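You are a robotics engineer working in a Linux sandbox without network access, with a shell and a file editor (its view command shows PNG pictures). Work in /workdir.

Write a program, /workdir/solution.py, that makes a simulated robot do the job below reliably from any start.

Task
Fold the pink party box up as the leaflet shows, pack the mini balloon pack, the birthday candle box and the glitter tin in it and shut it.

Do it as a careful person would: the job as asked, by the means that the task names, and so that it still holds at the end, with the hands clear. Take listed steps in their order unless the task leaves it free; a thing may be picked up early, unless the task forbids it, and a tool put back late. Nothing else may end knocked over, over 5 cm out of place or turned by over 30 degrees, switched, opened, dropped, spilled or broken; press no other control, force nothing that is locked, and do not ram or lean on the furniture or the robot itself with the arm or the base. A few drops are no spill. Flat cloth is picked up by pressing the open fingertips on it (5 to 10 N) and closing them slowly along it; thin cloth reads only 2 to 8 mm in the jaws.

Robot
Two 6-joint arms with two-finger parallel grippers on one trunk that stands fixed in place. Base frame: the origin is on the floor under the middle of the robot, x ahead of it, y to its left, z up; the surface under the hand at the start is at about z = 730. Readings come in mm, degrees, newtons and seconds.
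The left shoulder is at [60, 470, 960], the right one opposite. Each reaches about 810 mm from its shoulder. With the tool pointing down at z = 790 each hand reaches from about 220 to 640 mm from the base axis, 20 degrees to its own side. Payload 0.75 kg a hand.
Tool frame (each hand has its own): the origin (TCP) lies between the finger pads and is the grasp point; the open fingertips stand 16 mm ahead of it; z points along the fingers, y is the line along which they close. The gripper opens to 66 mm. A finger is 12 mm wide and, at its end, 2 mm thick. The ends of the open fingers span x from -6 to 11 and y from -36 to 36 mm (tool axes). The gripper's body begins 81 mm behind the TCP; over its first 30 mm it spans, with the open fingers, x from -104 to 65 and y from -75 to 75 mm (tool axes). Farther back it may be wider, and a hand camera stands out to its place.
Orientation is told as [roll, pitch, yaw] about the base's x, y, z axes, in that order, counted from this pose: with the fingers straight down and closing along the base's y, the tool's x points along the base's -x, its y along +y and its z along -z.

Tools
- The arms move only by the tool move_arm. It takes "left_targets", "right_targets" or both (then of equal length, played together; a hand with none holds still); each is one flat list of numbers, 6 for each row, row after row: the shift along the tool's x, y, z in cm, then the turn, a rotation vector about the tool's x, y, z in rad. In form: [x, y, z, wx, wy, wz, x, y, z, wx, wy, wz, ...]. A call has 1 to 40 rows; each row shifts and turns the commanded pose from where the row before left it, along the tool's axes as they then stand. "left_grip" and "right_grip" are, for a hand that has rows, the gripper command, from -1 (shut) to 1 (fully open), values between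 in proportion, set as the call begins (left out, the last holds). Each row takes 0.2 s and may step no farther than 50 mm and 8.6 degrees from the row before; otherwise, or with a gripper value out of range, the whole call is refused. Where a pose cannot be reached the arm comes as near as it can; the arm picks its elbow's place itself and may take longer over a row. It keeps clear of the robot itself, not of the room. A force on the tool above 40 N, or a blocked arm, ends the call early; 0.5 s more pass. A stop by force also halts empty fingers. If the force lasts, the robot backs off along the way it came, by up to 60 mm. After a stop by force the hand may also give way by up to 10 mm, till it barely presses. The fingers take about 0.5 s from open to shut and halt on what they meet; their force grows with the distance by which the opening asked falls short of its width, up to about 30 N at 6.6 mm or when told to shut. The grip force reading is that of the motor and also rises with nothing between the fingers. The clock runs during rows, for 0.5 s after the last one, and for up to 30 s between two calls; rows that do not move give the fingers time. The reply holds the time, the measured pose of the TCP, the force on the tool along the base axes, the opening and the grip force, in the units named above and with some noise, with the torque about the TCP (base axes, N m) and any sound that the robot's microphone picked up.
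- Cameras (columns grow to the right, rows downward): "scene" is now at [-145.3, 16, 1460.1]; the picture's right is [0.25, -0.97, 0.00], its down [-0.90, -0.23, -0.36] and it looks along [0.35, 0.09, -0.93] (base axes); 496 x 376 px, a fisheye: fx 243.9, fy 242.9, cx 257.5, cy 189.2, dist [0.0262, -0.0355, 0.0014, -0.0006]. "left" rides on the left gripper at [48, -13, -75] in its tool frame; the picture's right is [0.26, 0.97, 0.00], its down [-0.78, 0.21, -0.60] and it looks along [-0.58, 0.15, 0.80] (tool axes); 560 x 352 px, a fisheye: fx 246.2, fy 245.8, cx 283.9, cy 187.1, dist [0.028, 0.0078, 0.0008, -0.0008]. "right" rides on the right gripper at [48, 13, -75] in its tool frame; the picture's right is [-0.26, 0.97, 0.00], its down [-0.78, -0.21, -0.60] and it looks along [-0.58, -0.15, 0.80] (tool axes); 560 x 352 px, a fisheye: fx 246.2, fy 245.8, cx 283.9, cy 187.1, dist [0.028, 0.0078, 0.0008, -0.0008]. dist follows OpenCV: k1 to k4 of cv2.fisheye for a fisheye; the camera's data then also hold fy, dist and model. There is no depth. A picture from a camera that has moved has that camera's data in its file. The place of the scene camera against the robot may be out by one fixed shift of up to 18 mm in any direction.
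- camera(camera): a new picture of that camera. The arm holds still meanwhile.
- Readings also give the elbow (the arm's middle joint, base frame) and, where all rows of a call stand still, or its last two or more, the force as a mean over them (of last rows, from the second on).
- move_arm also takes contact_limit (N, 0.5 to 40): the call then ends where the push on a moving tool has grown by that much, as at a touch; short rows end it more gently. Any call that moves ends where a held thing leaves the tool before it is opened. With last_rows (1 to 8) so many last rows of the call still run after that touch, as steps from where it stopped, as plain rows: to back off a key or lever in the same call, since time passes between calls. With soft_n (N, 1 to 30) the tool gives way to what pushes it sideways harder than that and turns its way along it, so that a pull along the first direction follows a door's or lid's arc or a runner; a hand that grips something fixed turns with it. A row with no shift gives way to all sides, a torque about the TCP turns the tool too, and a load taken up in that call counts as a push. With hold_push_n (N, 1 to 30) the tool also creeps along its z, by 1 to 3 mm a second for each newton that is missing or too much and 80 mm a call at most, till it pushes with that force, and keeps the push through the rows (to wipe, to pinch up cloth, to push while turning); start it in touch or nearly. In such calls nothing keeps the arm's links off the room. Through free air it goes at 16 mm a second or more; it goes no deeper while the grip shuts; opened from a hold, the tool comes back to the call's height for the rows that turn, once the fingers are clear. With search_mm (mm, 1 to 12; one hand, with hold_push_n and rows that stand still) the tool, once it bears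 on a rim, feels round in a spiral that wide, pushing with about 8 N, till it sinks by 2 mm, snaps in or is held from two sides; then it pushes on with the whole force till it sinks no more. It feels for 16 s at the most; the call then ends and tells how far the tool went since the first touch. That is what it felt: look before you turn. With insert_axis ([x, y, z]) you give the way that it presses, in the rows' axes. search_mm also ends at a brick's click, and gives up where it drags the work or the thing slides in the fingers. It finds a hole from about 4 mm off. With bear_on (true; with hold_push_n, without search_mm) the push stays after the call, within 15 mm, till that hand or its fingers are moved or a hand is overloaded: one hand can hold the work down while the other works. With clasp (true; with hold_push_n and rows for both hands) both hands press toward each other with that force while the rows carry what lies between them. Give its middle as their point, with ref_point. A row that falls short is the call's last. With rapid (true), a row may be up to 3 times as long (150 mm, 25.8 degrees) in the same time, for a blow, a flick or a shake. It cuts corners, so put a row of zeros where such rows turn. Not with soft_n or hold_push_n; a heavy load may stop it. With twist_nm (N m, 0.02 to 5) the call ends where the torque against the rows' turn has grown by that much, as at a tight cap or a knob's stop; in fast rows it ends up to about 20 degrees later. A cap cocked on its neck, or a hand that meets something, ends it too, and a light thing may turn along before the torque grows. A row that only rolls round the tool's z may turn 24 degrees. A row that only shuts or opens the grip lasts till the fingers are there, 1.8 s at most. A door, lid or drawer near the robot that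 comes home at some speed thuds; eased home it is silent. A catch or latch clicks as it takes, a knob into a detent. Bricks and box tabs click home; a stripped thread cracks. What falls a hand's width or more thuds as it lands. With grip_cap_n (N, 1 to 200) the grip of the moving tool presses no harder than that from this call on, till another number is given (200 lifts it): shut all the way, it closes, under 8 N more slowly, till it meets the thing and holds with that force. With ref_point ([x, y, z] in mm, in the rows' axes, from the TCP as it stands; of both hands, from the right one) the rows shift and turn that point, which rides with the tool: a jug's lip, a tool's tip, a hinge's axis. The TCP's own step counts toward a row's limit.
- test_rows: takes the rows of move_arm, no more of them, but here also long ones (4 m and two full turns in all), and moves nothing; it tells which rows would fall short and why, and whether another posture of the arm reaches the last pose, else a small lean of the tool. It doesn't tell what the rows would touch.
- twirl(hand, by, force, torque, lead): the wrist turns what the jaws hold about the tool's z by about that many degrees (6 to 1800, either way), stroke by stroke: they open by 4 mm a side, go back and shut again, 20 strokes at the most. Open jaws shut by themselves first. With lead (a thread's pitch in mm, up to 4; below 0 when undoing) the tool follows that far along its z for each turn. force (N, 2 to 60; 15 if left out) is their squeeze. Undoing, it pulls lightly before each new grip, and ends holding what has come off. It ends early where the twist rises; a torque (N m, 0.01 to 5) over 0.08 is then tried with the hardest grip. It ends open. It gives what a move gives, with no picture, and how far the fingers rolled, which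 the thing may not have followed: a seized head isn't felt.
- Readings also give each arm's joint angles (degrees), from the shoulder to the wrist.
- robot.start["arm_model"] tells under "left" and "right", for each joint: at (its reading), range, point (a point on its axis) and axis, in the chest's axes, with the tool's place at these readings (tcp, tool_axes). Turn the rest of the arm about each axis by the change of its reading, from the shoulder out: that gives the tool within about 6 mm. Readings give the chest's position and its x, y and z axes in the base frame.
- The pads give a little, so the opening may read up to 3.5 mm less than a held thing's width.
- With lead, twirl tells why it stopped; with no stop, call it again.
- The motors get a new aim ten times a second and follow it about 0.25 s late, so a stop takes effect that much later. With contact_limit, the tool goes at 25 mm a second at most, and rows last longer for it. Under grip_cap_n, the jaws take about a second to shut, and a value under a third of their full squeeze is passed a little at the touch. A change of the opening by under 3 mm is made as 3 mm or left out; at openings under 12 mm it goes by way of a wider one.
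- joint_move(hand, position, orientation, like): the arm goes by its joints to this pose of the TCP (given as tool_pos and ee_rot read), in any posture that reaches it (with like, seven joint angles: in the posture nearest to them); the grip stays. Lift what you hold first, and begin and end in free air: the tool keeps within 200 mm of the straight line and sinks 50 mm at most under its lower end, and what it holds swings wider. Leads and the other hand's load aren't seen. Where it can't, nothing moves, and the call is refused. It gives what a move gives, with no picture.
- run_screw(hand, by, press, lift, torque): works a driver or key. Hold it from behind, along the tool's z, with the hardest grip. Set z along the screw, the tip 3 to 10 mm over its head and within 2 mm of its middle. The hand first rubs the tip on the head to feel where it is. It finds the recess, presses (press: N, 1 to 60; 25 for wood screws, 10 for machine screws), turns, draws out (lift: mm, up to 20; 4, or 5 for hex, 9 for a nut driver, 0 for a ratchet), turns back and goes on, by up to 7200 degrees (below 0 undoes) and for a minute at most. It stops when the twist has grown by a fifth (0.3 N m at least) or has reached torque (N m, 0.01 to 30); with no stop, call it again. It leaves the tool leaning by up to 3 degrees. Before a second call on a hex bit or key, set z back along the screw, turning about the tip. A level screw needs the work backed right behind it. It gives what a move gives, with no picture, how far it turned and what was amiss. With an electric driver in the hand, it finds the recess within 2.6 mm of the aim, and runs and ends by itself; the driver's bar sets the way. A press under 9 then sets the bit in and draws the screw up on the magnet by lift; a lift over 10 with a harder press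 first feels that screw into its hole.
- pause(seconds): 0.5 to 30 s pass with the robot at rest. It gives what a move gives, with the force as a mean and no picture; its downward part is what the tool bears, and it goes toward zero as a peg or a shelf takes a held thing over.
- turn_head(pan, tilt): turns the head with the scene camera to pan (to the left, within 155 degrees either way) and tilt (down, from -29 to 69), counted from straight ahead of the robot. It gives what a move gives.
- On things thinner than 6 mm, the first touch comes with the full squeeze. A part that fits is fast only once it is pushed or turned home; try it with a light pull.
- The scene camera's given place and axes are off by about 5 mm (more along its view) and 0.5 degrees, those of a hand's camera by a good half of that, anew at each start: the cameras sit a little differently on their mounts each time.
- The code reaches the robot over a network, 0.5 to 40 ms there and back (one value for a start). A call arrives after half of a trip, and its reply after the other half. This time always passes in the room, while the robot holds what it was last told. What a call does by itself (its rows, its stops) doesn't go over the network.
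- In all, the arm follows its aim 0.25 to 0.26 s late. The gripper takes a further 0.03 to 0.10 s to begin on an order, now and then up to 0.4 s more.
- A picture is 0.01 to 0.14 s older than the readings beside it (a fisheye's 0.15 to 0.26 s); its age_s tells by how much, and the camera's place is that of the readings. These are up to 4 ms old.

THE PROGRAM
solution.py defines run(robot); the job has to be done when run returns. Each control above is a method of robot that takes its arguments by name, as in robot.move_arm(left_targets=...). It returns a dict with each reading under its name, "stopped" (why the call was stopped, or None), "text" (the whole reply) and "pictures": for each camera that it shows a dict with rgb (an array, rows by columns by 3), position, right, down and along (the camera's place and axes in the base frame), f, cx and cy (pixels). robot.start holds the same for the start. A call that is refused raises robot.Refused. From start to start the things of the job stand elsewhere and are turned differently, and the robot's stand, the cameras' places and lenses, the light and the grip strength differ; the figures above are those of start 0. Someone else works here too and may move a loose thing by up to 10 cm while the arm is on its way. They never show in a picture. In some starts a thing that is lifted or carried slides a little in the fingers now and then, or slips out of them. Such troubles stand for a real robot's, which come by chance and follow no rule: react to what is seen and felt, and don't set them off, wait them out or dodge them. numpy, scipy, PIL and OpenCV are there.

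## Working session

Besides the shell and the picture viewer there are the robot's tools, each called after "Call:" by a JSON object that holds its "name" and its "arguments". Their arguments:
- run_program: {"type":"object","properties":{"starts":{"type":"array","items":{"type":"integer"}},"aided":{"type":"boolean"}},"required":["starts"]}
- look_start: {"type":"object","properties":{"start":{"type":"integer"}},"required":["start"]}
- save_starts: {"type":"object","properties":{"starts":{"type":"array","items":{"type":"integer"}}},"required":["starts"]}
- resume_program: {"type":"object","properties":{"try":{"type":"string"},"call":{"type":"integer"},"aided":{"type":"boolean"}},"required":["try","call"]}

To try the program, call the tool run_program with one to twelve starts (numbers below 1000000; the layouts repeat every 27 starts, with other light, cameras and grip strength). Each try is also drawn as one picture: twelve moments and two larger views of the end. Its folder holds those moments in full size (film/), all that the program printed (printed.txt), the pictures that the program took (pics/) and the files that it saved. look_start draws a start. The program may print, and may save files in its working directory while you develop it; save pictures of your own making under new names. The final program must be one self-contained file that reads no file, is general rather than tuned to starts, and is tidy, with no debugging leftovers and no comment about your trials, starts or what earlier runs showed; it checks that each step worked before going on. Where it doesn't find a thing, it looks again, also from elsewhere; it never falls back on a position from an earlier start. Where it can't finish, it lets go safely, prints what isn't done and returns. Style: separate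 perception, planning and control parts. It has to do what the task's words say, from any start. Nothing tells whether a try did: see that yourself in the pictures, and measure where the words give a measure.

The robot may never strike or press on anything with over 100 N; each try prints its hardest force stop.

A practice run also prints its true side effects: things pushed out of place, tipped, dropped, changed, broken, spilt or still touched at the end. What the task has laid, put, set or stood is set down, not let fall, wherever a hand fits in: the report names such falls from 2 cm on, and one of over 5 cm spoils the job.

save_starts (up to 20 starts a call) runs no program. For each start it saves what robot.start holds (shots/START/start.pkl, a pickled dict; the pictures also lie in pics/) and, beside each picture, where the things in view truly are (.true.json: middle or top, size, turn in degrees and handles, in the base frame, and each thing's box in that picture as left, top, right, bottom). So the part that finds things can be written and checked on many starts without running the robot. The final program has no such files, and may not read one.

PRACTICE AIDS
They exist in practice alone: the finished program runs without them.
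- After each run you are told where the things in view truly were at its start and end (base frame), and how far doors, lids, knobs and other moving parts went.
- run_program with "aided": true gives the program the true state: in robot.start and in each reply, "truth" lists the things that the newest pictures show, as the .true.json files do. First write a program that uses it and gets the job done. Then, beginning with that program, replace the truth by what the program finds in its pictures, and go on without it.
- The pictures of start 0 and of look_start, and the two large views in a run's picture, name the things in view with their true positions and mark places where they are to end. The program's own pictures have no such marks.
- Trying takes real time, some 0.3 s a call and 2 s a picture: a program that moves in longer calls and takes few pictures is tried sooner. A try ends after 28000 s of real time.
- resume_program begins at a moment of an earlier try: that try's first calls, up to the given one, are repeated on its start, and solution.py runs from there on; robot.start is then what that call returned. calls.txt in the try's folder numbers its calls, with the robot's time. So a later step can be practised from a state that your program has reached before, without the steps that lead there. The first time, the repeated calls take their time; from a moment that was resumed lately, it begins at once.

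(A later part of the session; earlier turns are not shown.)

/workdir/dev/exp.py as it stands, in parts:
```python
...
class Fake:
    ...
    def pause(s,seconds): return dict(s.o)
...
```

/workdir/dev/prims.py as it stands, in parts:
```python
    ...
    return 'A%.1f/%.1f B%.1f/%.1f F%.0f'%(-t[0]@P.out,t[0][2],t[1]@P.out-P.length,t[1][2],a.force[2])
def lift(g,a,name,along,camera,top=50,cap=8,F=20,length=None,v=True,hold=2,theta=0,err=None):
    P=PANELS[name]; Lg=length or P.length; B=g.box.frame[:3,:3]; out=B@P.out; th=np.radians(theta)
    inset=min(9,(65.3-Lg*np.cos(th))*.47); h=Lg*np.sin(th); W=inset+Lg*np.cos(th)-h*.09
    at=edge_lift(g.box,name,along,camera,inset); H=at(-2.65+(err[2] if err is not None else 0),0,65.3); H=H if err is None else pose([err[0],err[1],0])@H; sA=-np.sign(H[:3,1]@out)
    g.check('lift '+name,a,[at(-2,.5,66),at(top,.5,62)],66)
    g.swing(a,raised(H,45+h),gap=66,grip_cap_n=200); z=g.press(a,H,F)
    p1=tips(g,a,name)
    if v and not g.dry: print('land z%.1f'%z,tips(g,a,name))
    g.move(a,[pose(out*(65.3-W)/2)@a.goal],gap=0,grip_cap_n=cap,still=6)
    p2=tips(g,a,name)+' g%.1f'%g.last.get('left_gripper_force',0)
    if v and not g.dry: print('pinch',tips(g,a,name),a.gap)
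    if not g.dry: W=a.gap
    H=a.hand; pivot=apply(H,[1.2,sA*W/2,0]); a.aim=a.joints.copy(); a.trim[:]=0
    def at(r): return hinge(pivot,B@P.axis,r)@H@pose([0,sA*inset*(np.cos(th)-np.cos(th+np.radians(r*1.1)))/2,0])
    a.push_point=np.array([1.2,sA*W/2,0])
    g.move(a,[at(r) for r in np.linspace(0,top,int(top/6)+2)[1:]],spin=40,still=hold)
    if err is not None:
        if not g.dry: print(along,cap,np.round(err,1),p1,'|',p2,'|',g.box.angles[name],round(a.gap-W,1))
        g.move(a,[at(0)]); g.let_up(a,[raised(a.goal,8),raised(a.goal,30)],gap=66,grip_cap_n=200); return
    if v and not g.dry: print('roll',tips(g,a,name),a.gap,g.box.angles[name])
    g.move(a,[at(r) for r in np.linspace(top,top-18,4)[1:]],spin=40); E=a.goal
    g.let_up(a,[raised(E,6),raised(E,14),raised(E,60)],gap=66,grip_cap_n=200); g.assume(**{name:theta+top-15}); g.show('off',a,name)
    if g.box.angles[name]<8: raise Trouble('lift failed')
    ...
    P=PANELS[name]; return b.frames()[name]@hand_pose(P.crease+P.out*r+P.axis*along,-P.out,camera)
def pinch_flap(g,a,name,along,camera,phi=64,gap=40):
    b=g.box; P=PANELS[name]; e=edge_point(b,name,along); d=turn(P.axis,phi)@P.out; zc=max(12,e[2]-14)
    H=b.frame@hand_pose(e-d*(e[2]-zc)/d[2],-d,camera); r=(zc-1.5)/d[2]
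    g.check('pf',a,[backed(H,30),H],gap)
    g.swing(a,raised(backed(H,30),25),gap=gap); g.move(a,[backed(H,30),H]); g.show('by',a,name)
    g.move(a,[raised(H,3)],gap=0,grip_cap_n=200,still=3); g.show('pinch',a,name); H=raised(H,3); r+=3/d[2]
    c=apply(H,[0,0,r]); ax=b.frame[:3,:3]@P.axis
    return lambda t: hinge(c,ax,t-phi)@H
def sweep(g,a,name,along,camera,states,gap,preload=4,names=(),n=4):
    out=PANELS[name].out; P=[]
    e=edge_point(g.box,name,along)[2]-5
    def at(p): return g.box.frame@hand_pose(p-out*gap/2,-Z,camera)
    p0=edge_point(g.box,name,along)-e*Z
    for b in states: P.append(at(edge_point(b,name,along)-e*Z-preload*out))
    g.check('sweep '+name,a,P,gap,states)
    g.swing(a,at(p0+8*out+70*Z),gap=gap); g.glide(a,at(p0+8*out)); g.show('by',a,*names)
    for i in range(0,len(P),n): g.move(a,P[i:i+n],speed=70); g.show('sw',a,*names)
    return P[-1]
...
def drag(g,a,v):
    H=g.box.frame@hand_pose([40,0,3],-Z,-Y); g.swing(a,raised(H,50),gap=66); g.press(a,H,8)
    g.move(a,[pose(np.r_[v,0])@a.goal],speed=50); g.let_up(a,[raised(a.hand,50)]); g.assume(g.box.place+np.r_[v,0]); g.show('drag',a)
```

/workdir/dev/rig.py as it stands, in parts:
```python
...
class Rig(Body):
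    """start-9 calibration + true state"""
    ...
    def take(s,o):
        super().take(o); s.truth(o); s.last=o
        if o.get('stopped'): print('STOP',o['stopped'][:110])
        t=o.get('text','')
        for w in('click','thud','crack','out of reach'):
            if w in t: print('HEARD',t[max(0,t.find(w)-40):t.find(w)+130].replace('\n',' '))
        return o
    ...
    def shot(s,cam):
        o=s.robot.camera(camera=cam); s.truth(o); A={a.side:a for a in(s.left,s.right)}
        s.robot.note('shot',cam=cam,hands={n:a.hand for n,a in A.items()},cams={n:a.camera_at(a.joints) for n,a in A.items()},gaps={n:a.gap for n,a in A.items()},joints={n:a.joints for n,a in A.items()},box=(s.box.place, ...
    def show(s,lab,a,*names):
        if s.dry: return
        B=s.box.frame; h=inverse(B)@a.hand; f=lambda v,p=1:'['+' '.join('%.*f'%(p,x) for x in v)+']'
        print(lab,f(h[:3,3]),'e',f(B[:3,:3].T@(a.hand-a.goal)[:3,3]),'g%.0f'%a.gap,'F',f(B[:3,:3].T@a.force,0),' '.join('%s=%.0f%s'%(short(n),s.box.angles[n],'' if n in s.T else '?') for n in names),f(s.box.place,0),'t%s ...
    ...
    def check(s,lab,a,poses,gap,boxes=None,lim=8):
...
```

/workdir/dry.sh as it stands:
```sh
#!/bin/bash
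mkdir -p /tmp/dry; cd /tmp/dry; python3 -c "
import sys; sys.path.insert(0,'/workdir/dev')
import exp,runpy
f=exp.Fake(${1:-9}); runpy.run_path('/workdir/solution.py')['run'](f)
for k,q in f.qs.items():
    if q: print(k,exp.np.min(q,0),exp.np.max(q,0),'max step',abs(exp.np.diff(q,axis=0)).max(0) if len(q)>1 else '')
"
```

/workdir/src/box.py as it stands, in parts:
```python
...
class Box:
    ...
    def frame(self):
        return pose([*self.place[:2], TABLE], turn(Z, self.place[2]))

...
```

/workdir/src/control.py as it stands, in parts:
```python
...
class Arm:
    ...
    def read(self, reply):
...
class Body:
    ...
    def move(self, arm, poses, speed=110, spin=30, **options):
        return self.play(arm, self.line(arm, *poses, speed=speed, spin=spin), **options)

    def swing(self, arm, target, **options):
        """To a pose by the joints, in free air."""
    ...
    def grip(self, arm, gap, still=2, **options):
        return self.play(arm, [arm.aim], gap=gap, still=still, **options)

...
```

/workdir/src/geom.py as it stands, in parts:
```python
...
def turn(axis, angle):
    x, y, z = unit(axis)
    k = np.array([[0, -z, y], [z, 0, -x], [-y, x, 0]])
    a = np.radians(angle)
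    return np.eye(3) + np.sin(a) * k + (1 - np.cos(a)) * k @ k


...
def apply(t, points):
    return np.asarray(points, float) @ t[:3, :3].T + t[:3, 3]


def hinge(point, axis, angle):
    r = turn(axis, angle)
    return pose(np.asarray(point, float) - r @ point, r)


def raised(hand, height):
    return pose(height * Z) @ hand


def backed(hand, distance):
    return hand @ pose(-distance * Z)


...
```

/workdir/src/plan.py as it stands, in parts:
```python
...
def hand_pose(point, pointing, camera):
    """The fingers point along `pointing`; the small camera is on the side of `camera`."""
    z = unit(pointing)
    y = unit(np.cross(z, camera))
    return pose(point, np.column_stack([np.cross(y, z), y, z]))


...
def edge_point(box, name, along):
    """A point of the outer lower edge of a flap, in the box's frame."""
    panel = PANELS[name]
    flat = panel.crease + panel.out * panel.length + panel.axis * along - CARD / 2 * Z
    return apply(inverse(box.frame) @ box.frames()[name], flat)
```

Call:
{"name": "run_program", "arguments": {"starts": [9], "aided": true}}

```text
start 9: the program ran to its end; ended at 219 s after 192 calls; force stops 0; side effects: none; picture: runs/030_start9/film.png
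truly, at the start (base frame, mm): pink party box middle [358.0, 220.0, 731.0], turned -92.0 degrees; mini balloon pack middle [347.0, -141.0, 747.0], turned 90.0 degrees; pink party box inside top [362.0, 220.0, 733.0], turned -92.0 degrees; birthday candle box middle [517.0, -151.0, 747.0], turned 83.0 degrees; glitter tin middle [432.0, -146.0, 747.0], turned 86.0 degrees; pink party box back wall middle [437.0, 218.0, 731.0], turned to -0.0 degrees (shut 90.0, open 0.0); pink party box right back ear middle [433.0, 116.0, 731.0], turned to 0.0 degrees (shut 90.0, open 0.0); pink party box front wall middle [280.0, 222.0, 731.0], turned to 0.0 degrees (shut 90.0, open 0.0); pink party box right outer wall middle [355.0, 109.0, 731.0], turned to -0.0 degrees (shut 90.0, open 0.0); pink party box left back ear middle [439.0, 320.0, 731.0], turned to 0.0 degrees (shut 90.0, open 0.0); pink party box left outer wall middle [362.0, 331.0, 731.0], turned to -0.0 degrees (shut 90.0, open 0.0); pink party box lid middle [515.0, 215.0, 731.0], turned to -0.0 degrees (shut 90.0, open 0.0); pink party box right wall top middle [354.0, 78.0, 731.0], turned to -0.0 degrees (shut 90.0, open 0.0); pink party box right front ear middle [278.0, 120.0, 731.0], turned to -0.0 degrees (shut 90.0, open 0.0); pink party box left wall top middle [362.0, 362.0, 731.0], turned to -0.0 degrees (shut 90.0, open 0.0); pink party box right lid wing middle [513.0, 124.0, 731.0], turned to 0.0 degrees (shut 90.0, open 0.0)
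truly, at the end (base frame, mm): pink party box middle [374.0, 223.0, 732.0], turned -94.0 degrees; mini balloon pack middle [347.0, -141.0, 747.0], turned 90.0 degrees; pink party box inside top [378.0, 223.0, 733.0], turned -94.0 degrees; birthday candle box middle [517.0, -151.0, 747.0], turned 83.0 degrees; glitter tin middle [432.0, -146.0, 747.0], turned 86.0 degrees; pink party box front wall middle [296.0, 229.0, 732.0], turned to 0.3 degrees (shut 90.0, open 0.0); pink party box left front ear middle [304.0, 331.0, 732.0], turned to 0.4 degrees (shut 90.0, open 0.0); pink party box right front ear middle [289.0, 127.0, 732.0], turned to 0.5 degrees (shut 90.0, open 0.0); pink party box left outer wall middle [382.0, 334.0, 732.0], turned to 0.2 degrees (shut 90.0, open 0.0); pink party box right outer wall middle [366.0, 112.0, 732.0], turned to 0.0 degrees (shut 90.0, open 0.0); pink party box back wall middle [453.0, 217.0, 732.0], turned to -0.0 degrees (shut 90.0, open 0.0); pink party box left wall top middle [385.0, 365.0, 732.0], turned to 0.0 degrees (shut 90.0, open 0.0); pink party box right wall top middle [364.0, 82.0, 732.0], turned to -0.0 degrees (shut 90.0, open 0.0); pink party box left back ear middle [459.0, 319.0, 732.0], turned to 0.4 degrees (shut 90.0, open 0.0); pink party box left inner wall middle [387.0, 394.0, 732.0], turned to 0.0 degrees (shut 90.0, open 0.0); pink party box right back ear middle [444.0, 115.0, 732.0], turned to 0.4 degrees (shut 90.0, open 0.0)
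truly, parts that move: pink party box back wall turns from 90 (shut) to 0 (open) degrees: -0 at the start, -0.1 to 0.1 on the way, -0 at the end; pink party box right back ear turns from 90 (shut) to 0 (open) degrees: 0 at the start, 0 to 0.4 on the way, 0.4 at the end; pink party box front wall turns from 90 (shut) to 0 (open) degrees: 0 at the start, -0.9 to 13.8 on the way, 0.3 at the end; pink party box right outer wall turns from 90 (shut) to 0 (open) degrees: -0 at the start, -0.1 to 0.3 on the way, 0 at the end; pink party box left back ear turns from 90 (shut) to 0 (open) degrees: 0 at the start, 0 to 0.4 on the way, 0.4 at the end; pink party box left outer wall turns from 90 (shut) to 0 (open) degrees: -0 at the start, -0 to 0.4 on the way, 0.2 at the end; pink party box lid turns from 90 (shut) to 0 (open) degrees: -0 at the start, -0 to 0.1 on the way, 0.1 at the end; pink party box right wall top turns from 90 (shut) to 0 (open) degrees: -0 at the start, -0 to -0 on the way, -0 at the end
drag [47.0 2.2 54.4] e [2.2 1.8 1.0] g66 F [-1 1 -6]  [393 215 -2] t0
30 8 [ 0.   1.4 -0.2] A4.6/3.5 B5.5/0.5 F26 | A1.8/3.2 B2.1/0.6 F26 g5.7 | 0.2 -18.6
30 10 [ 0.9 -0.6 -0.1] A5.5/3.5 B4.6/0.6 F25 | A3.9/3.2 B-0.4/0.6 F21 g7.7 | 12.4 -0.6
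drag [41.8 -2.7 52.0] e [-0.3 -0.3 -1.2] g66 F [7 -4 -4]  [394 214 -3] t0
30 13 [ 0.7 -0.3  0. ] A4.9/3.4 B5.2/0.6 F23 | A3.3/3.2 B-0.6/0.6 F20 g10.9 | 12.6 -0.6
0 11 [-0.9  0.8  0. ] A9.2/3.5 B0.6/0.8 F18 | A6.6/3.2 B-9.6/0.6 F16 g8.8 | 13.3 -0.9
30 8 [-0.3  0.9 -0.1] A4.9/4.1 B5.2/0.7 F21 | A-2.7/2.8 B0.6/0.3 F23 g5.6 | 9.7 -1.5
30 10 [-0.1 -1.1 -0.1] A3.8/3.5 B6.3/0.7 F27 | A2.1/3.1 B0.3/0.6 F26 g7.3 | 12.0 -1.5
30 13 [-0.6 -0.7  0.2] A4.5/3.5 B5.7/0.7 F19 | A1.6/3.2 B-0.7/0.6 F19 g11.6 | 12.1 -0.6
0 11 [-0.4 -0.   0.3] A8.9/3.1 B1.0/0.5 F20 | A5.6/3.2 B-8.1/0.6 F21 g8.9 | 12.0 -2.1
30 8 [0.9 0.7 0. ] A4.7/3.4 B5.2/0.6 F27 | A3.5/3.2 B-0.5/0.6 F27 g7.4 | 12.3 -0.6
drag [44.3 1.4 51.9] e [0.5 2.1 -1.3] g66 F [0 1 -6]  [394 219 -3] t0
30 10 [-0.4 -1.   0.3] A6.7/3.6 B3.1/0.6 F19 | A-2.1/2.8 B-0.6/0.4 F18 g7.9 | 11.2 -0.3
30 13 [ 0.  -1.2  0.1] A6.0/3.4 B3.9/0.6 F17 | A3.7/3.0 B-0.7/0.5 F21 g11.3 | 12.8 -0.6
0 11 [0.6 0.3 0.3] A10.7/3.4 B-0.5/0.8 F18 | A8.2/3.3 B-9.4/0.6 F14 g8.2 | 13.8 -1.2
30 8 [-0.9  0.1 -0. ] A4.4/3.4 B5.7/0.5 F30 | A2.4/3.2 B0.3/0.7 F30 g6.2 | 12.5 -1.5
30 10 [-0.9  0.4  0.2] A3.4/3.2 B6.7/0.5 F22 | A1.7/3.1 B-0.5/0.6 F22 g8.5 | 12.2 -0.6
30 13 [ 0.2 -0.7  0.2] A5.8/3.2 B4.1/0.7 F19 | A3.1/3.1 B-0.7/0.6 F22 g10.5 | 12.7 -0.6
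0 11 [0.  0.  0.2] A9.2/3.4 B0.9/0.8 F26 | A8.5/3.4 B-4.3/0.9 F25 g8.8 | 0.9 -18.6
drag [44.9 -0.8 54.7] e [1.1 1.5 1.5] g66 F [3 -2 -5]  [383 222 -4] t0
30 8 [-0.7  1.   0.1] A4.7/3.1 B5.5/0.4 F20 | A3.6/3.2 B0.5/0.7 F21 g5.6 | 12.2 -1.5
30 10 [ 0.6 -0.9  0.2] A5.9/3.4 B4.2/0.7 F28 | A4.5/3.0 B-0.7/0.5 F29 g8.6 | 12.7 -0.6
30 13 [-0.6 -1.3  0.2] A4.6/3.2 B5.6/0.7 F22 | A0.1/3.2 B-0.8/0.7 F20 g10.9 | 11.9 -0.6
0 11 [ 0.7  1.1 -0. ] A10.7/3.7 B-0.9/0.7 F19 | A3.9/3.3 B-9.0/0.7 F22 g8.8 | 12.8 -0.9
```

```bash
cd /workdir
python3 - <<'E'
s=open('dev/prims.py').read()
s=s.replace("top=50,cap=8,","top=50,cap=13,").replace("spin=40,still=hold)","spin=40,still=hold,grip_cap_n=10)").replace("*.47)","*.55)")
open('dev/prims.py','w').write(s)
E
cat > solution.py <<'E'
import sys; sys.path.insert(0,'/workdir/dev')
from prims import *
def run(robot):
    g=Rig(robot); L,R=g.left,g.right; g.shot('scene'); n='front wall'
    drag(g,L,[62,0])
    lift(g,L,n,30,Y,top=52)
    at=pinch_flap(g,L,n,30,Y); t0=64
    for t,hd in((90,0),(90,8),(110,0),(130,0),(130,0),(144,0),(144,10)):
        g.move(L,[at(x) for x in np.linspace(t0,t,12)[1:]],spin=35,still=hd*5,gap=0); top=g.box.angles[n]
        t0=max(62,.62*(t-10)); g.move(L,[at(x) for x in np.linspace(t,t0,12)[1:]],spin=35); g.grip(L,44); r1=g.box.angles[n]; g.take(g.robot.pause(seconds=2)); print(t,hd,top,r1,g.box.angles[n],g.box.place.round(),g.T.get('box',{}).get('tilt'))
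        g.grip(L,0)
E
./dry.sh | cut -c1-150 | sed -n '1,2p;$p'
```

```text
lift front wall f+/floor:-11 f+/table:0 f-/table:1 f-/fw:5 f+/fw:5 | arms 288 | q [ 26.  27.  74.  -2.  29. -74.] [ 39.  55. 121.  20.  98. -53.]
pf f+/fw:8 | arms 274 | q [ 52.  14. 137. -75.  19.  18.] [ 54.  21. 139. -63.  21.  29.]
left [ 25.2   8.5  69.5 -80.9  17.6 -75.1] [ 54.2  60.  139.   20.5 100.  122.4] max step [ 4.2  6.1  6.8 25.1  7.7 28.1]
```

Call:
{"name": "run_program", "arguments": {"starts": [9], "aided": true}}

```text
start 9: the program ran to its end; ended at 126 s after 56 calls; force stops 0; side effects: none; picture: runs/031_start9/film.png
truly, at the start (base frame, mm): pink party box middle [358.0, 220.0, 731.0], turned -92.0 degrees; mini balloon pack middle [347.0, -141.0, 747.0], turned 90.0 degrees; pink party box inside top [362.0, 220.0, 733.0], turned -92.0 degrees; birthday candle box middle [517.0, -151.0, 747.0], turned 83.0 degrees; glitter tin middle [432.0, -146.0, 747.0], turned 86.0 degrees; pink party box back wall middle [437.0, 218.0, 731.0], turned to -0.0 degrees (shut 90.0, open 0.0); pink party box right back ear middle [433.0, 116.0, 731.0], turned to 0.0 degrees (shut 90.0, open 0.0); pink party box front wall middle [280.0, 222.0, 731.0], turned to 0.0 degrees (shut 90.0, open 0.0); pink party box right outer wall middle [355.0, 109.0, 731.0], turned to -0.0 degrees (shut 90.0, open 0.0); pink party box left back ear middle [439.0, 320.0, 731.0], turned to 0.0 degrees (shut 90.0, open 0.0); pink party box left outer wall middle [362.0, 331.0, 731.0], turned to -0.0 degrees (shut 90.0, open 0.0); pink party box lid middle [515.0, 215.0, 731.0], turned to -0.0 degrees (shut 90.0, open 0.0); pink party box right wall top middle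 [354.0, 78.0, 731.0], turned to -0.0 degrees (shut 90.0, open 0.0); pink party box right front ear middle [278.0, 120.0, 731.0], turned to -0.0 degrees (shut 90.0, open 0.0); pink party box left wall top middle [362.0, 362.0, 731.0], turned to -0.0 degrees (shut 90.0, open 0.0); pink party box right lid wing middle [513.0, 124.0, 731.0], turned to 0.0 degrees (shut 90.0, open 0.0)
truly, at the end (base frame, mm): pink party box middle [452.0, 217.0, 732.0], turned -93.0 degrees; mini balloon pack middle [347.0, -141.0, 747.0], turned 90.0 degrees; pink party box inside top [456.0, 216.0, 733.0], turned -93.0 degrees; birthday candle box middle [517.0, -151.0, 747.0], turned 83.0 degrees; glitter tin middle [432.0, -146.0, 747.0], turned 86.0 degrees; pink party box front wall middle [375.0, 221.0, 740.0], turned to 17.8 degrees (shut 90.0, open 0.0); pink party box left front ear middle [381.0, 323.0, 739.0], turned to 0.0 degrees (shut 90.0, open 0.0); pink party box right front ear middle [371.0, 119.0, 739.0], turned to 0.0 degrees (shut 90.0, open 0.0); pink party box left outer wall middle [458.0, 328.0, 732.0], turned to 0.0 degrees (shut 90.0, open 0.0); pink party box left wall top middle [460.0, 358.0, 732.0], turned to -0.0 degrees (shut 90.0, open 0.0); pink party box right outer wall middle [446.0, 106.0, 732.0], turned to 0.1 degrees (shut 90.0, open 0.0); pink party box left inner wall middle [461.0, 388.0, 732.0], turned to -0.0 degrees (shut 90.0, open 0.0); pink party box right wall top middle [445.0, 75.0, 732.0], turned to 0.0 degrees (shut 90.0, open 0.0); pink party box back wall middle [531.0, 212.0, 732.0], turned to -0.6 degrees (shut 90.0, open 0.0); pink party box left back ear middle [535.0, 315.0, 732.0], turned to 0.1 degrees (shut 90.0,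 open 0.0); pink party box right inner wall middle [443.0, 45.0, 732.0], turned to 0.0 degrees (shut 90.0, open 0.0)
truly, parts that move: pink party box back wall turns from 90 (shut) to 0 (open) degrees: -0 at the start, -0.6 to -0 on the way, -0.6 at the end; pink party box right back ear turns from 90 (shut) to 0 (open) degrees: 0 at the start, 0 to 0.2 on the way, 0.2 at the end; pink party box front wall turns from 90 (shut) to 0 (open) degrees: 0 at the start, 0 to 54 on the way, 17.8 at the end; pink party box right outer wall turns from 90 (shut) to 0 (open) degrees: -0 at the start, -0 to 0.2 on the way, 0.1 at the end; pink party box left back ear turns from 90 (shut) to 0 (open) degrees: 0 at the start, 0 to 0.1 on the way, 0.1 at the end; pink party box left outer wall turns from 90 (shut) to 0 (open) degrees: -0 at the start, -0 to 0.4 on the way, 0 at the end; pink party box lid turns from 90 (shut) to 0 (open) degrees: -0 at the start, -0 to -0 on the way, 0 at the end; pink party box right wall top turns from 90 (shut) to 0 (open) degrees: -0 at the start, -0 to -0 on the way, 0 at the end
drag [48.1 1.6 54.9] e [1.3 1.3 1.4] g66 F [0 1 -5]  [407 215 -1] t0
land z0.4 A5.6/3.3 B4.6/0.5 F24
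pinch A2.5/3.1 B-0.8/0.4 F26 57.6
roll A3.2/3.3 B-22.9/44.7 F28 54.9 54.0
off [-74.6 28.7 77.0] e [-1.2 -1.2 -0.7] g66 F [-1 -0 -6] fw=24 [405 215 -1] t0
HEARD elbow: [119.9, 370.2, 1243.3] left hand out of reach, approached as far as the arm can: row 1 (row 1: the arm would meet the robot's body; short by 4.0 mm and 0.0 degrees
by [-111.7 29.0 56.0] e [0.0 0.0 0.0] g40 F [2 -1 4] fw=24 [405 215 -1] t0
HEARD elbow: [120.0, 368.0, 1242.1] left hand out of reach, approached as far as the arm can: row 1 (row 1: the arm would meet the robot's body; short by 23.0 mm and 0.0 degree
pinch [-112.6 30.2 54.4] e [0.0 0.0 0.0] g0 F [1 0 3] fw=24 [405 215 -1] t0
90 0 18.9 20.5 20.5 [430. 214.  -2.] 0
90 8 20.5 20.5 20.5 [431. 214.  -2.] 0
110 0 20.5 19.6 19.6 [431. 215.  -2.] 0
130 0 13.8 17.8 17.8 [439. 215.  -2.] 0
130 0 16.1 17.9 17.9 [442. 216.  -3.] 0
144 0 14.9 17.8 17.8 [448. 217.  -3.] 0
144 10 16.2 17.8 17.8 [452. 217.  -3.] 0
```

```bash
cd /workdir
python3 - <<'E'
s=open('dev/prims.py').read()
s=s.replace("zc=max(12,e[2]-14)","zc=max(12,e[2]-19)").replace("g.swing(a,raised(backed(H,30),25),gap=gap); g.move(a,[backed(H,30),H])","g.swing(a,raised(H,50),gap=gap); g.move(a,[H])")
s=s.replace("g.move(a,[raised(H,3)],gap=0,grip_cap_n=200,still=3); g.show('pinch',a,name); H=raised(H,3); r+=3/d[2]","g.move(a,[raised(H,3),raised(H,6),raised(H,9)],gap=0,grip_cap_n=200,still=3); g.show('pinch',a,name); H=raised(H,9); r+=9/d[2]")
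open('dev/prims.py','w').write(s)
E
cat > solution.py <<'E'
import sys; sys.path.insert(0,'/workdir/dev')
from prims import *
def run(robot):
    g=Rig(robot); L,R=g.left,g.right; g.shot('scene'); n='front wall'
    drag(g,L,[32,0])
    lift(g,L,n,30,Y,top=52,v=False)
    lift(g,L,n,30,Y,top=52,theta=g.box.angles[n])
    at=pinch_flap(g,L,n,30,Y,phi=82,gap=50); t0=82
    if L.gap<.5 and not g.dry: return
    for t,hd in((90,0),(90,8),(110,0),(130,0),(130,0),(144,0),(144,10)):
        g.move(L,[at(x) for x in np.linspace(t0,t,12)[1:]],spin=35,still=hd*5,gap=0); top=g.box.angles[n]
        t0=max(80,.62*(t-10)); g.move(L,[at(x) for x in np.linspace(t,t0,12)[1:]],spin=35); g.grip(L,66); r1=g.box.angles[n]; g.take(g.robot.pause(seconds=2)); print(t,hd,top,r1,g.box.angles[n],g.box.place.round(),g.T.get('box',{}).get('tilt'))
        g.grip(L,0)
E
./dry.sh | cut -c1-150 | sed -n '3,3p;$p'
```

```text
pf  | arms 255 | q [ 44.  13. 128. -11.  27. -43.] [ 44.  18. 128.  -9.  32. -41.]
left [ 25.    9.4  67.9 -14.3  24.9 -75.7] [ 45.   59.4 129.6  20.8 102.  122.4] max step [ 3.7  6.5  7.2 10.2  7.3 12.5]
```

Call:
{"name": "run_program", "arguments": {"starts": [9], "aided": true}}

```text
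start 9: the program ran to its end; ended at 140 s after 64 calls; force stops 0; side effects: none; picture: runs/032_start9/film.png
truly, at the start (base frame, mm): pink party box middle [358.0, 220.0, 731.0], turned -92.0 degrees; mini balloon pack middle [347.0, -141.0, 747.0], turned 90.0 degrees; pink party box inside top [362.0, 220.0, 733.0], turned -92.0 degrees; birthday candle box middle [517.0, -151.0, 747.0], turned 83.0 degrees; glitter tin middle [432.0, -146.0, 747.0], turned 86.0 degrees; pink party box back wall middle [437.0, 218.0, 731.0], turned to -0.0 degrees (shut 90.0, open 0.0); pink party box right back ear middle [433.0, 116.0, 731.0], turned to 0.0 degrees (shut 90.0, open 0.0); pink party box front wall middle [280.0, 222.0, 731.0], turned to 0.0 degrees (shut 90.0, open 0.0); pink party box right outer wall middle [355.0, 109.0, 731.0], turned to -0.0 degrees (shut 90.0, open 0.0); pink party box left back ear middle [439.0, 320.0, 731.0], turned to 0.0 degrees (shut 90.0, open 0.0); pink party box left outer wall middle [362.0, 331.0, 731.0], turned to -0.0 degrees (shut 90.0, open 0.0); pink party box lid middle [515.0, 215.0, 731.0], turned to -0.0 degrees (shut 90.0, open 0.0); pink party box right wall top middle [354.0, 78.0, 731.0], turned to -0.0 degrees (shut 90.0, open 0.0); pink party box right front ear middle [278.0, 120.0, 731.0], turned to -0.0 degrees (shut 90.0, open 0.0); pink party box left wall top middle [362.0, 362.0, 731.0], turned to -0.0 degrees (shut 90.0, open 0.0); pink party box right lid wing middle [513.0, 124.0, 731.0], turned to 0.0 degrees (shut 90.0, open 0.0)
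truly, at the end (base frame, mm): pink party box middle [433.0, 209.0, 732.0], turned -95.0 degrees; mini balloon pack middle [347.0, -141.0, 747.0], turned 90.0 degrees; pink party box inside top [437.0, 209.0, 733.0], turned -95.0 degrees; birthday candle box middle [517.0, -151.0, 747.0], turned 83.0 degrees; glitter tin middle [432.0, -146.0, 747.0], turned 86.0 degrees; pink party box front wall middle [358.0, 215.0, 745.0], turned to 30.0 degrees (shut 90.0, open 0.0); pink party box left front ear middle [368.0, 317.0, 744.0], turned to 0.0 degrees (shut 90.0, open 0.0); pink party box right front ear middle [350.0, 113.0, 744.0], turned to 0.0 degrees (shut 90.0, open 0.0); pink party box left outer wall middle [443.0, 320.0, 732.0], turned to 0.0 degrees (shut 90.0, open 0.0); pink party box left wall top middle [445.0, 350.0, 732.0], turned to -0.0 degrees (shut 90.0, open 0.0); pink party box right outer wall middle [424.0, 98.0, 732.0], turned to 0.0 degrees (shut 90.0, open 0.0); pink party box left inner wall middle [448.0, 380.0, 732.0], turned to 0.0 degrees (shut 90.0, open 0.0); pink party box right wall top middle [421.0, 68.0, 732.0], turned to 0.0 degrees (shut 90.0, open 0.0); pink party box back wall middle [512.0, 202.0, 732.0], turned to -0.6 degrees (shut 90.0, open 0.0); pink party box left back ear middle [519.0, 304.0, 732.0], turned to 0.1 degrees (shut 90.0, open 0.0); pink party box right inner wall middle [418.0, 38.0, 732.0], turned to 0.0 degrees (shut 90.0, open 0.0)
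truly, parts that move: pink party box back wall turns from 90 (shut) to 0 (open) degrees: -0 at the start, -0.6 to 0.1 on the way, -0.6 at the end; pink party box right back ear turns from 90 (shut) to 0 (open) degrees: 0 at the start, 0 to 0.1 on the way, 0.1 at the end; pink party box front wall turns from 90 (shut) to 0 (open) degrees: 0 at the start, 0 to 82.3 on the way, 30 at the end; pink party box right outer wall turns from 90 (shut) to 0 (open) degrees: -0 at the start, -0 to 0.2 on the way, 0 at the end; pink party box left back ear turns from 90 (shut) to 0 (open) degrees: 0 at the start, 0 to 0.1 on the way, 0.1 at the end; pink party box left outer wall turns from 90 (shut) to 0 (open) degrees: -0 at the start, -0 to 0.5 on the way, 0 at the end; pink party box lid turns from 90 (shut) to 0 (open) degrees: -0 at the start, -0 to -0 on the way, 0 at the end; pink party box right wall top turns from 90 (shut) to 0 (open) degrees: -0 at the start, -0 to -0 on the way, 0 at the end
drag [45.0 0.9 54.7] e [1.1 0.9 1.3] g66 F [0 0 -6]  [380 217 -2] t0
off [-75.1 29.0 77.9] e [-2.0 -0.8 -0.1] g66 F [-1 1 -6] fw=24 [377 216 -2] t0
land z0.5 A8.9/3.4 B1.2/0.5 F22
pinch A5.4/3.4 B-8.7/0.8 F17 52.5
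roll A4.9/4.7 B-31.2/38.6 F29 45.0 82.3
off [-73.6 28.8 76.6] e [-3.1 -1.4 0.5] g66 F [-1 1 -5] fw=40 [373 216 -2] t0
by [-92.5 30.0 19.0] e [0.1 0.0 1.9] g50 F [3 -0 4] fw=40 [373 216 -2] t0
pinch [-76.0 30.8 31.8] e [3.9 -1.3 5.6] g8 F [1 3 5] fw=55 [361 216 -1] t0
90 0 71.9 39.9 39.9 [359. 216.  -1.] 0
90 8 38.0 33.7 33.7 [376. 214.  -2.] 0
STOP stopped in row 10 (left hand): the held thing left the tool; the commanded pose is now the measured one
110 0 30.0 31.5 31.5 [409. 208.  -4.] 0
130 0 27.7 30.0 30.0 [414. 208.  -4.] 0
130 0 29.3 30.0 30.0 [417. 209.  -4.] 0
144 0 20.7 30.0 30.0 [426. 209.  -5.] 0
144 10 22.7 30.0 30.0 [433. 209.  -5.] 0
```

```bash
cd /workdir && python3 - <<'E'
s=open('dev/prims.py').read()
s=s.replace("inset=min(9,(65.3-Lg*np.cos(th))*.55)","inset=max(min(9,(65.3-Lg*np.cos(th))*.55),min(16,60-Lg*np.cos(th)))")
s=s[:s.index("def pinch_flap")]+'''def pinch_flap(g,a,name,along,camera,phi=85,gap=60,r=12):
    b=g.box; P=PANELS[name]; e=edge_point(b,name,along); d=turn(P.axis,phi)@P.out
    c=P.crease+P.axis*along; c=c+P.out*max(0,(e-c)@P.out+3-gap/2)
    H=b.frame@hand_pose(c+d*r,-d,camera)
    g.check('pf',a,[H],gap)
    g.swing(a,raised(H,70),gap=gap); g.move(a,[H]); g.show('by',a,name)
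    g.move(a,[raised(H,1)],gap=0,grip_cap_n=200,still=3); g.show('pinch',a,name); H=raised(H,1)
    c=apply(b.frame,c); ax=b.frame[:3,:3]@P.axis
    return lambda t: hinge(c,ax,t-phi)@H
'''+s[s.index("def sweep"):]
open('dev/prims.py','w').write(s)
E
cat > solution.py <<'E'
import sys; sys.path.insert(0,'/workdir/dev')
from prims import *
def run(robot):
    g=Rig(robot); L,R=g.left,g.right; g.shot('scene'); n='front wall'
    lift(g,L,'left inner wall',20,X,top=50,hold=100)
    drag(g,L,[28,0])
    lift(g,L,n,30,Y,top=57)
    lift(g,L,n,30,Y,top=57,theta=g.box.angles[n])
    at=pinch_flap(g,L,n,30,Y,r=16); t0=85
    if not .3<L.gap<5 and not g.dry: return
    for t,hd in((110,0),(130,0),(130,0),(141,0),(141,15)):
        g.move(L,[at(x) for x in np.linspace(t0,t,12)[1:]],spin=35,still=hd*5,gap=0); top=g.box.angles[n]; gp=L.gap; tl=g.T.get('box',{}).get('tilt')
        t0=max(82,.62*(t-10)); g.move(L,[at(x) for x in np.linspace(t,t0,12)[1:]],spin=35); g.grip(L,60); r1=g.box.angles[n]; g.take(g.robot.pause(seconds=2)); print(t,hd,top,gp,tl,r1,g.box.angles[n],g.box.place.round())
        g.grip(L,0)
E
./dry.sh | cut -c1-150 | sed -n '1,4p;$p'
```

```text
  NO IK 0
lift left inner wall f+/low:-5 f+/table:0 f+/lwt:0 f-/table:1 f-/liw:6 f+/liw:6 | arms 314 | q [  40.   41.  107.  -38.   72. -119.] [  40.   41.  107
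lift left inner wall f+/low:-5 f+/table:0 f+/lwt:0 f-/table:1 f-/liw:6 f+/liw:6 | arms 314 | q [  40.   41.  107.  -38.   72. -119.] [  40.   41.  107Traceback (most recent call last):
  File "<string>", line 4, in <module>
    f=exp.Fake(9); runpy.run_path('/workdir/solution.py')['run'](f)
                   ~~~~~~~~~~~~~~~~~~~~~~~~~~~~~~~~~~~~~~~~~~~~~^^^
  File "/workdir/solution.py", line 5, in run
    lift(g,L,'left inner wall',20,X,top=50,hold=100)
    ~~~~^^^^^^^^^^^^^^^^^^^^^^^^^^^^^^^^^^^^^^^^^^^^
  File "/workdir/dev/prims.py", line 10, in lift
    g.swing(a,raised(H,45+h),gap=66,grip_cap_n=200); z=g.press(a,H,F)
    ~~~~~~~^^^^^^^^^^^^^^^^^^^^^^^^^^^^^^^^^^^^^^^^
  File "/workdir/src/control.py", line 153, in swing
    raise Trouble(f"the {arm.side} arm does not reach {np.round(target[:3, 3])}")
geom.Trouble: the left arm does not reach [383. 391. 776.]
```

```bash
cd /workdir; ls; ls src dev; cat solution.py; cat dry.sh
```

```text
dev
dry.sh
pics
runs
shots
solution.py
src
start0
v
dev:
__pycache__
base.py
cal1.py
cal2.py
cal3.py
cam.py
clear.py
e17.py
exp.py
fit0.py
flat.py
geo.py
kin.py
over.py
prims.py
rect.py
rig.py
sheet.py
t1.py
t10.py
t11.py
t12.py
t2.py
t3.py
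t4.py
t5.py
t6.py
t7.py
t8.py
t9.py
tips.py

src:
__pycache__
box.py
control.py
geom.py
kinematics.py
plan.py
import sys; sys.path.insert(0,'/workdir/dev')
from prims import *
def run(robot):
    g=Rig(robot); L,R=g.left,g.right; g.shot('scene'); n='front wall'
    lift(g,L,'left inner wall',20,X,top=50,hold=100)
    drag(g,L,[28,0])
    lift(g,L,n,30,Y,top=57)
    lift(g,L,n,30,Y,top=57,theta=g.box.angles[n])
    at=pinch_flap(g,L,n,30,Y,r=16); t0=85
    if not .3<L.gap<5 and not g.dry: return
    for t,hd in((110,0),(130,0),(130,0),(141,0),(141,15)):
        g.move(L,[at(x) for x in np.linspace(t0,t,12)[1:]],spin=35,still=hd*5,gap=0); top=g.box.angles[n]; gp=L.gap; tl=g.T.get('box',{}).get('tilt')
        t0=max(82,.62*(t-10)); g.move(L,[at(x) for x in np.linspace(t,t0,12)[1:]],spin=35); g.grip(L,60); r1=g.box.angles[n]; g.take(g.robot.pause(seconds=2)); print(t,hd,top,gp,tl,r1,g.box.angles[n],g.box.place.round())
        g.grip(L,0)
#!/bin/bash
mkdir -p /tmp/dry; cd /tmp/dry; python3 -c "
import sys; sys.path.insert(0,'/workdir/dev')
import exp,runpy
f=exp.Fake(${1:-9}); runpy.run_path('/workdir/solution.py')['run'](f)
for k,q in f.qs.items():
    if q: print(k,exp.np.min(q,0),exp.np.max(q,0),'max step',abs(exp.np.diff(q,axis=0)).max(0) if len(q)>1 else '')
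"
```

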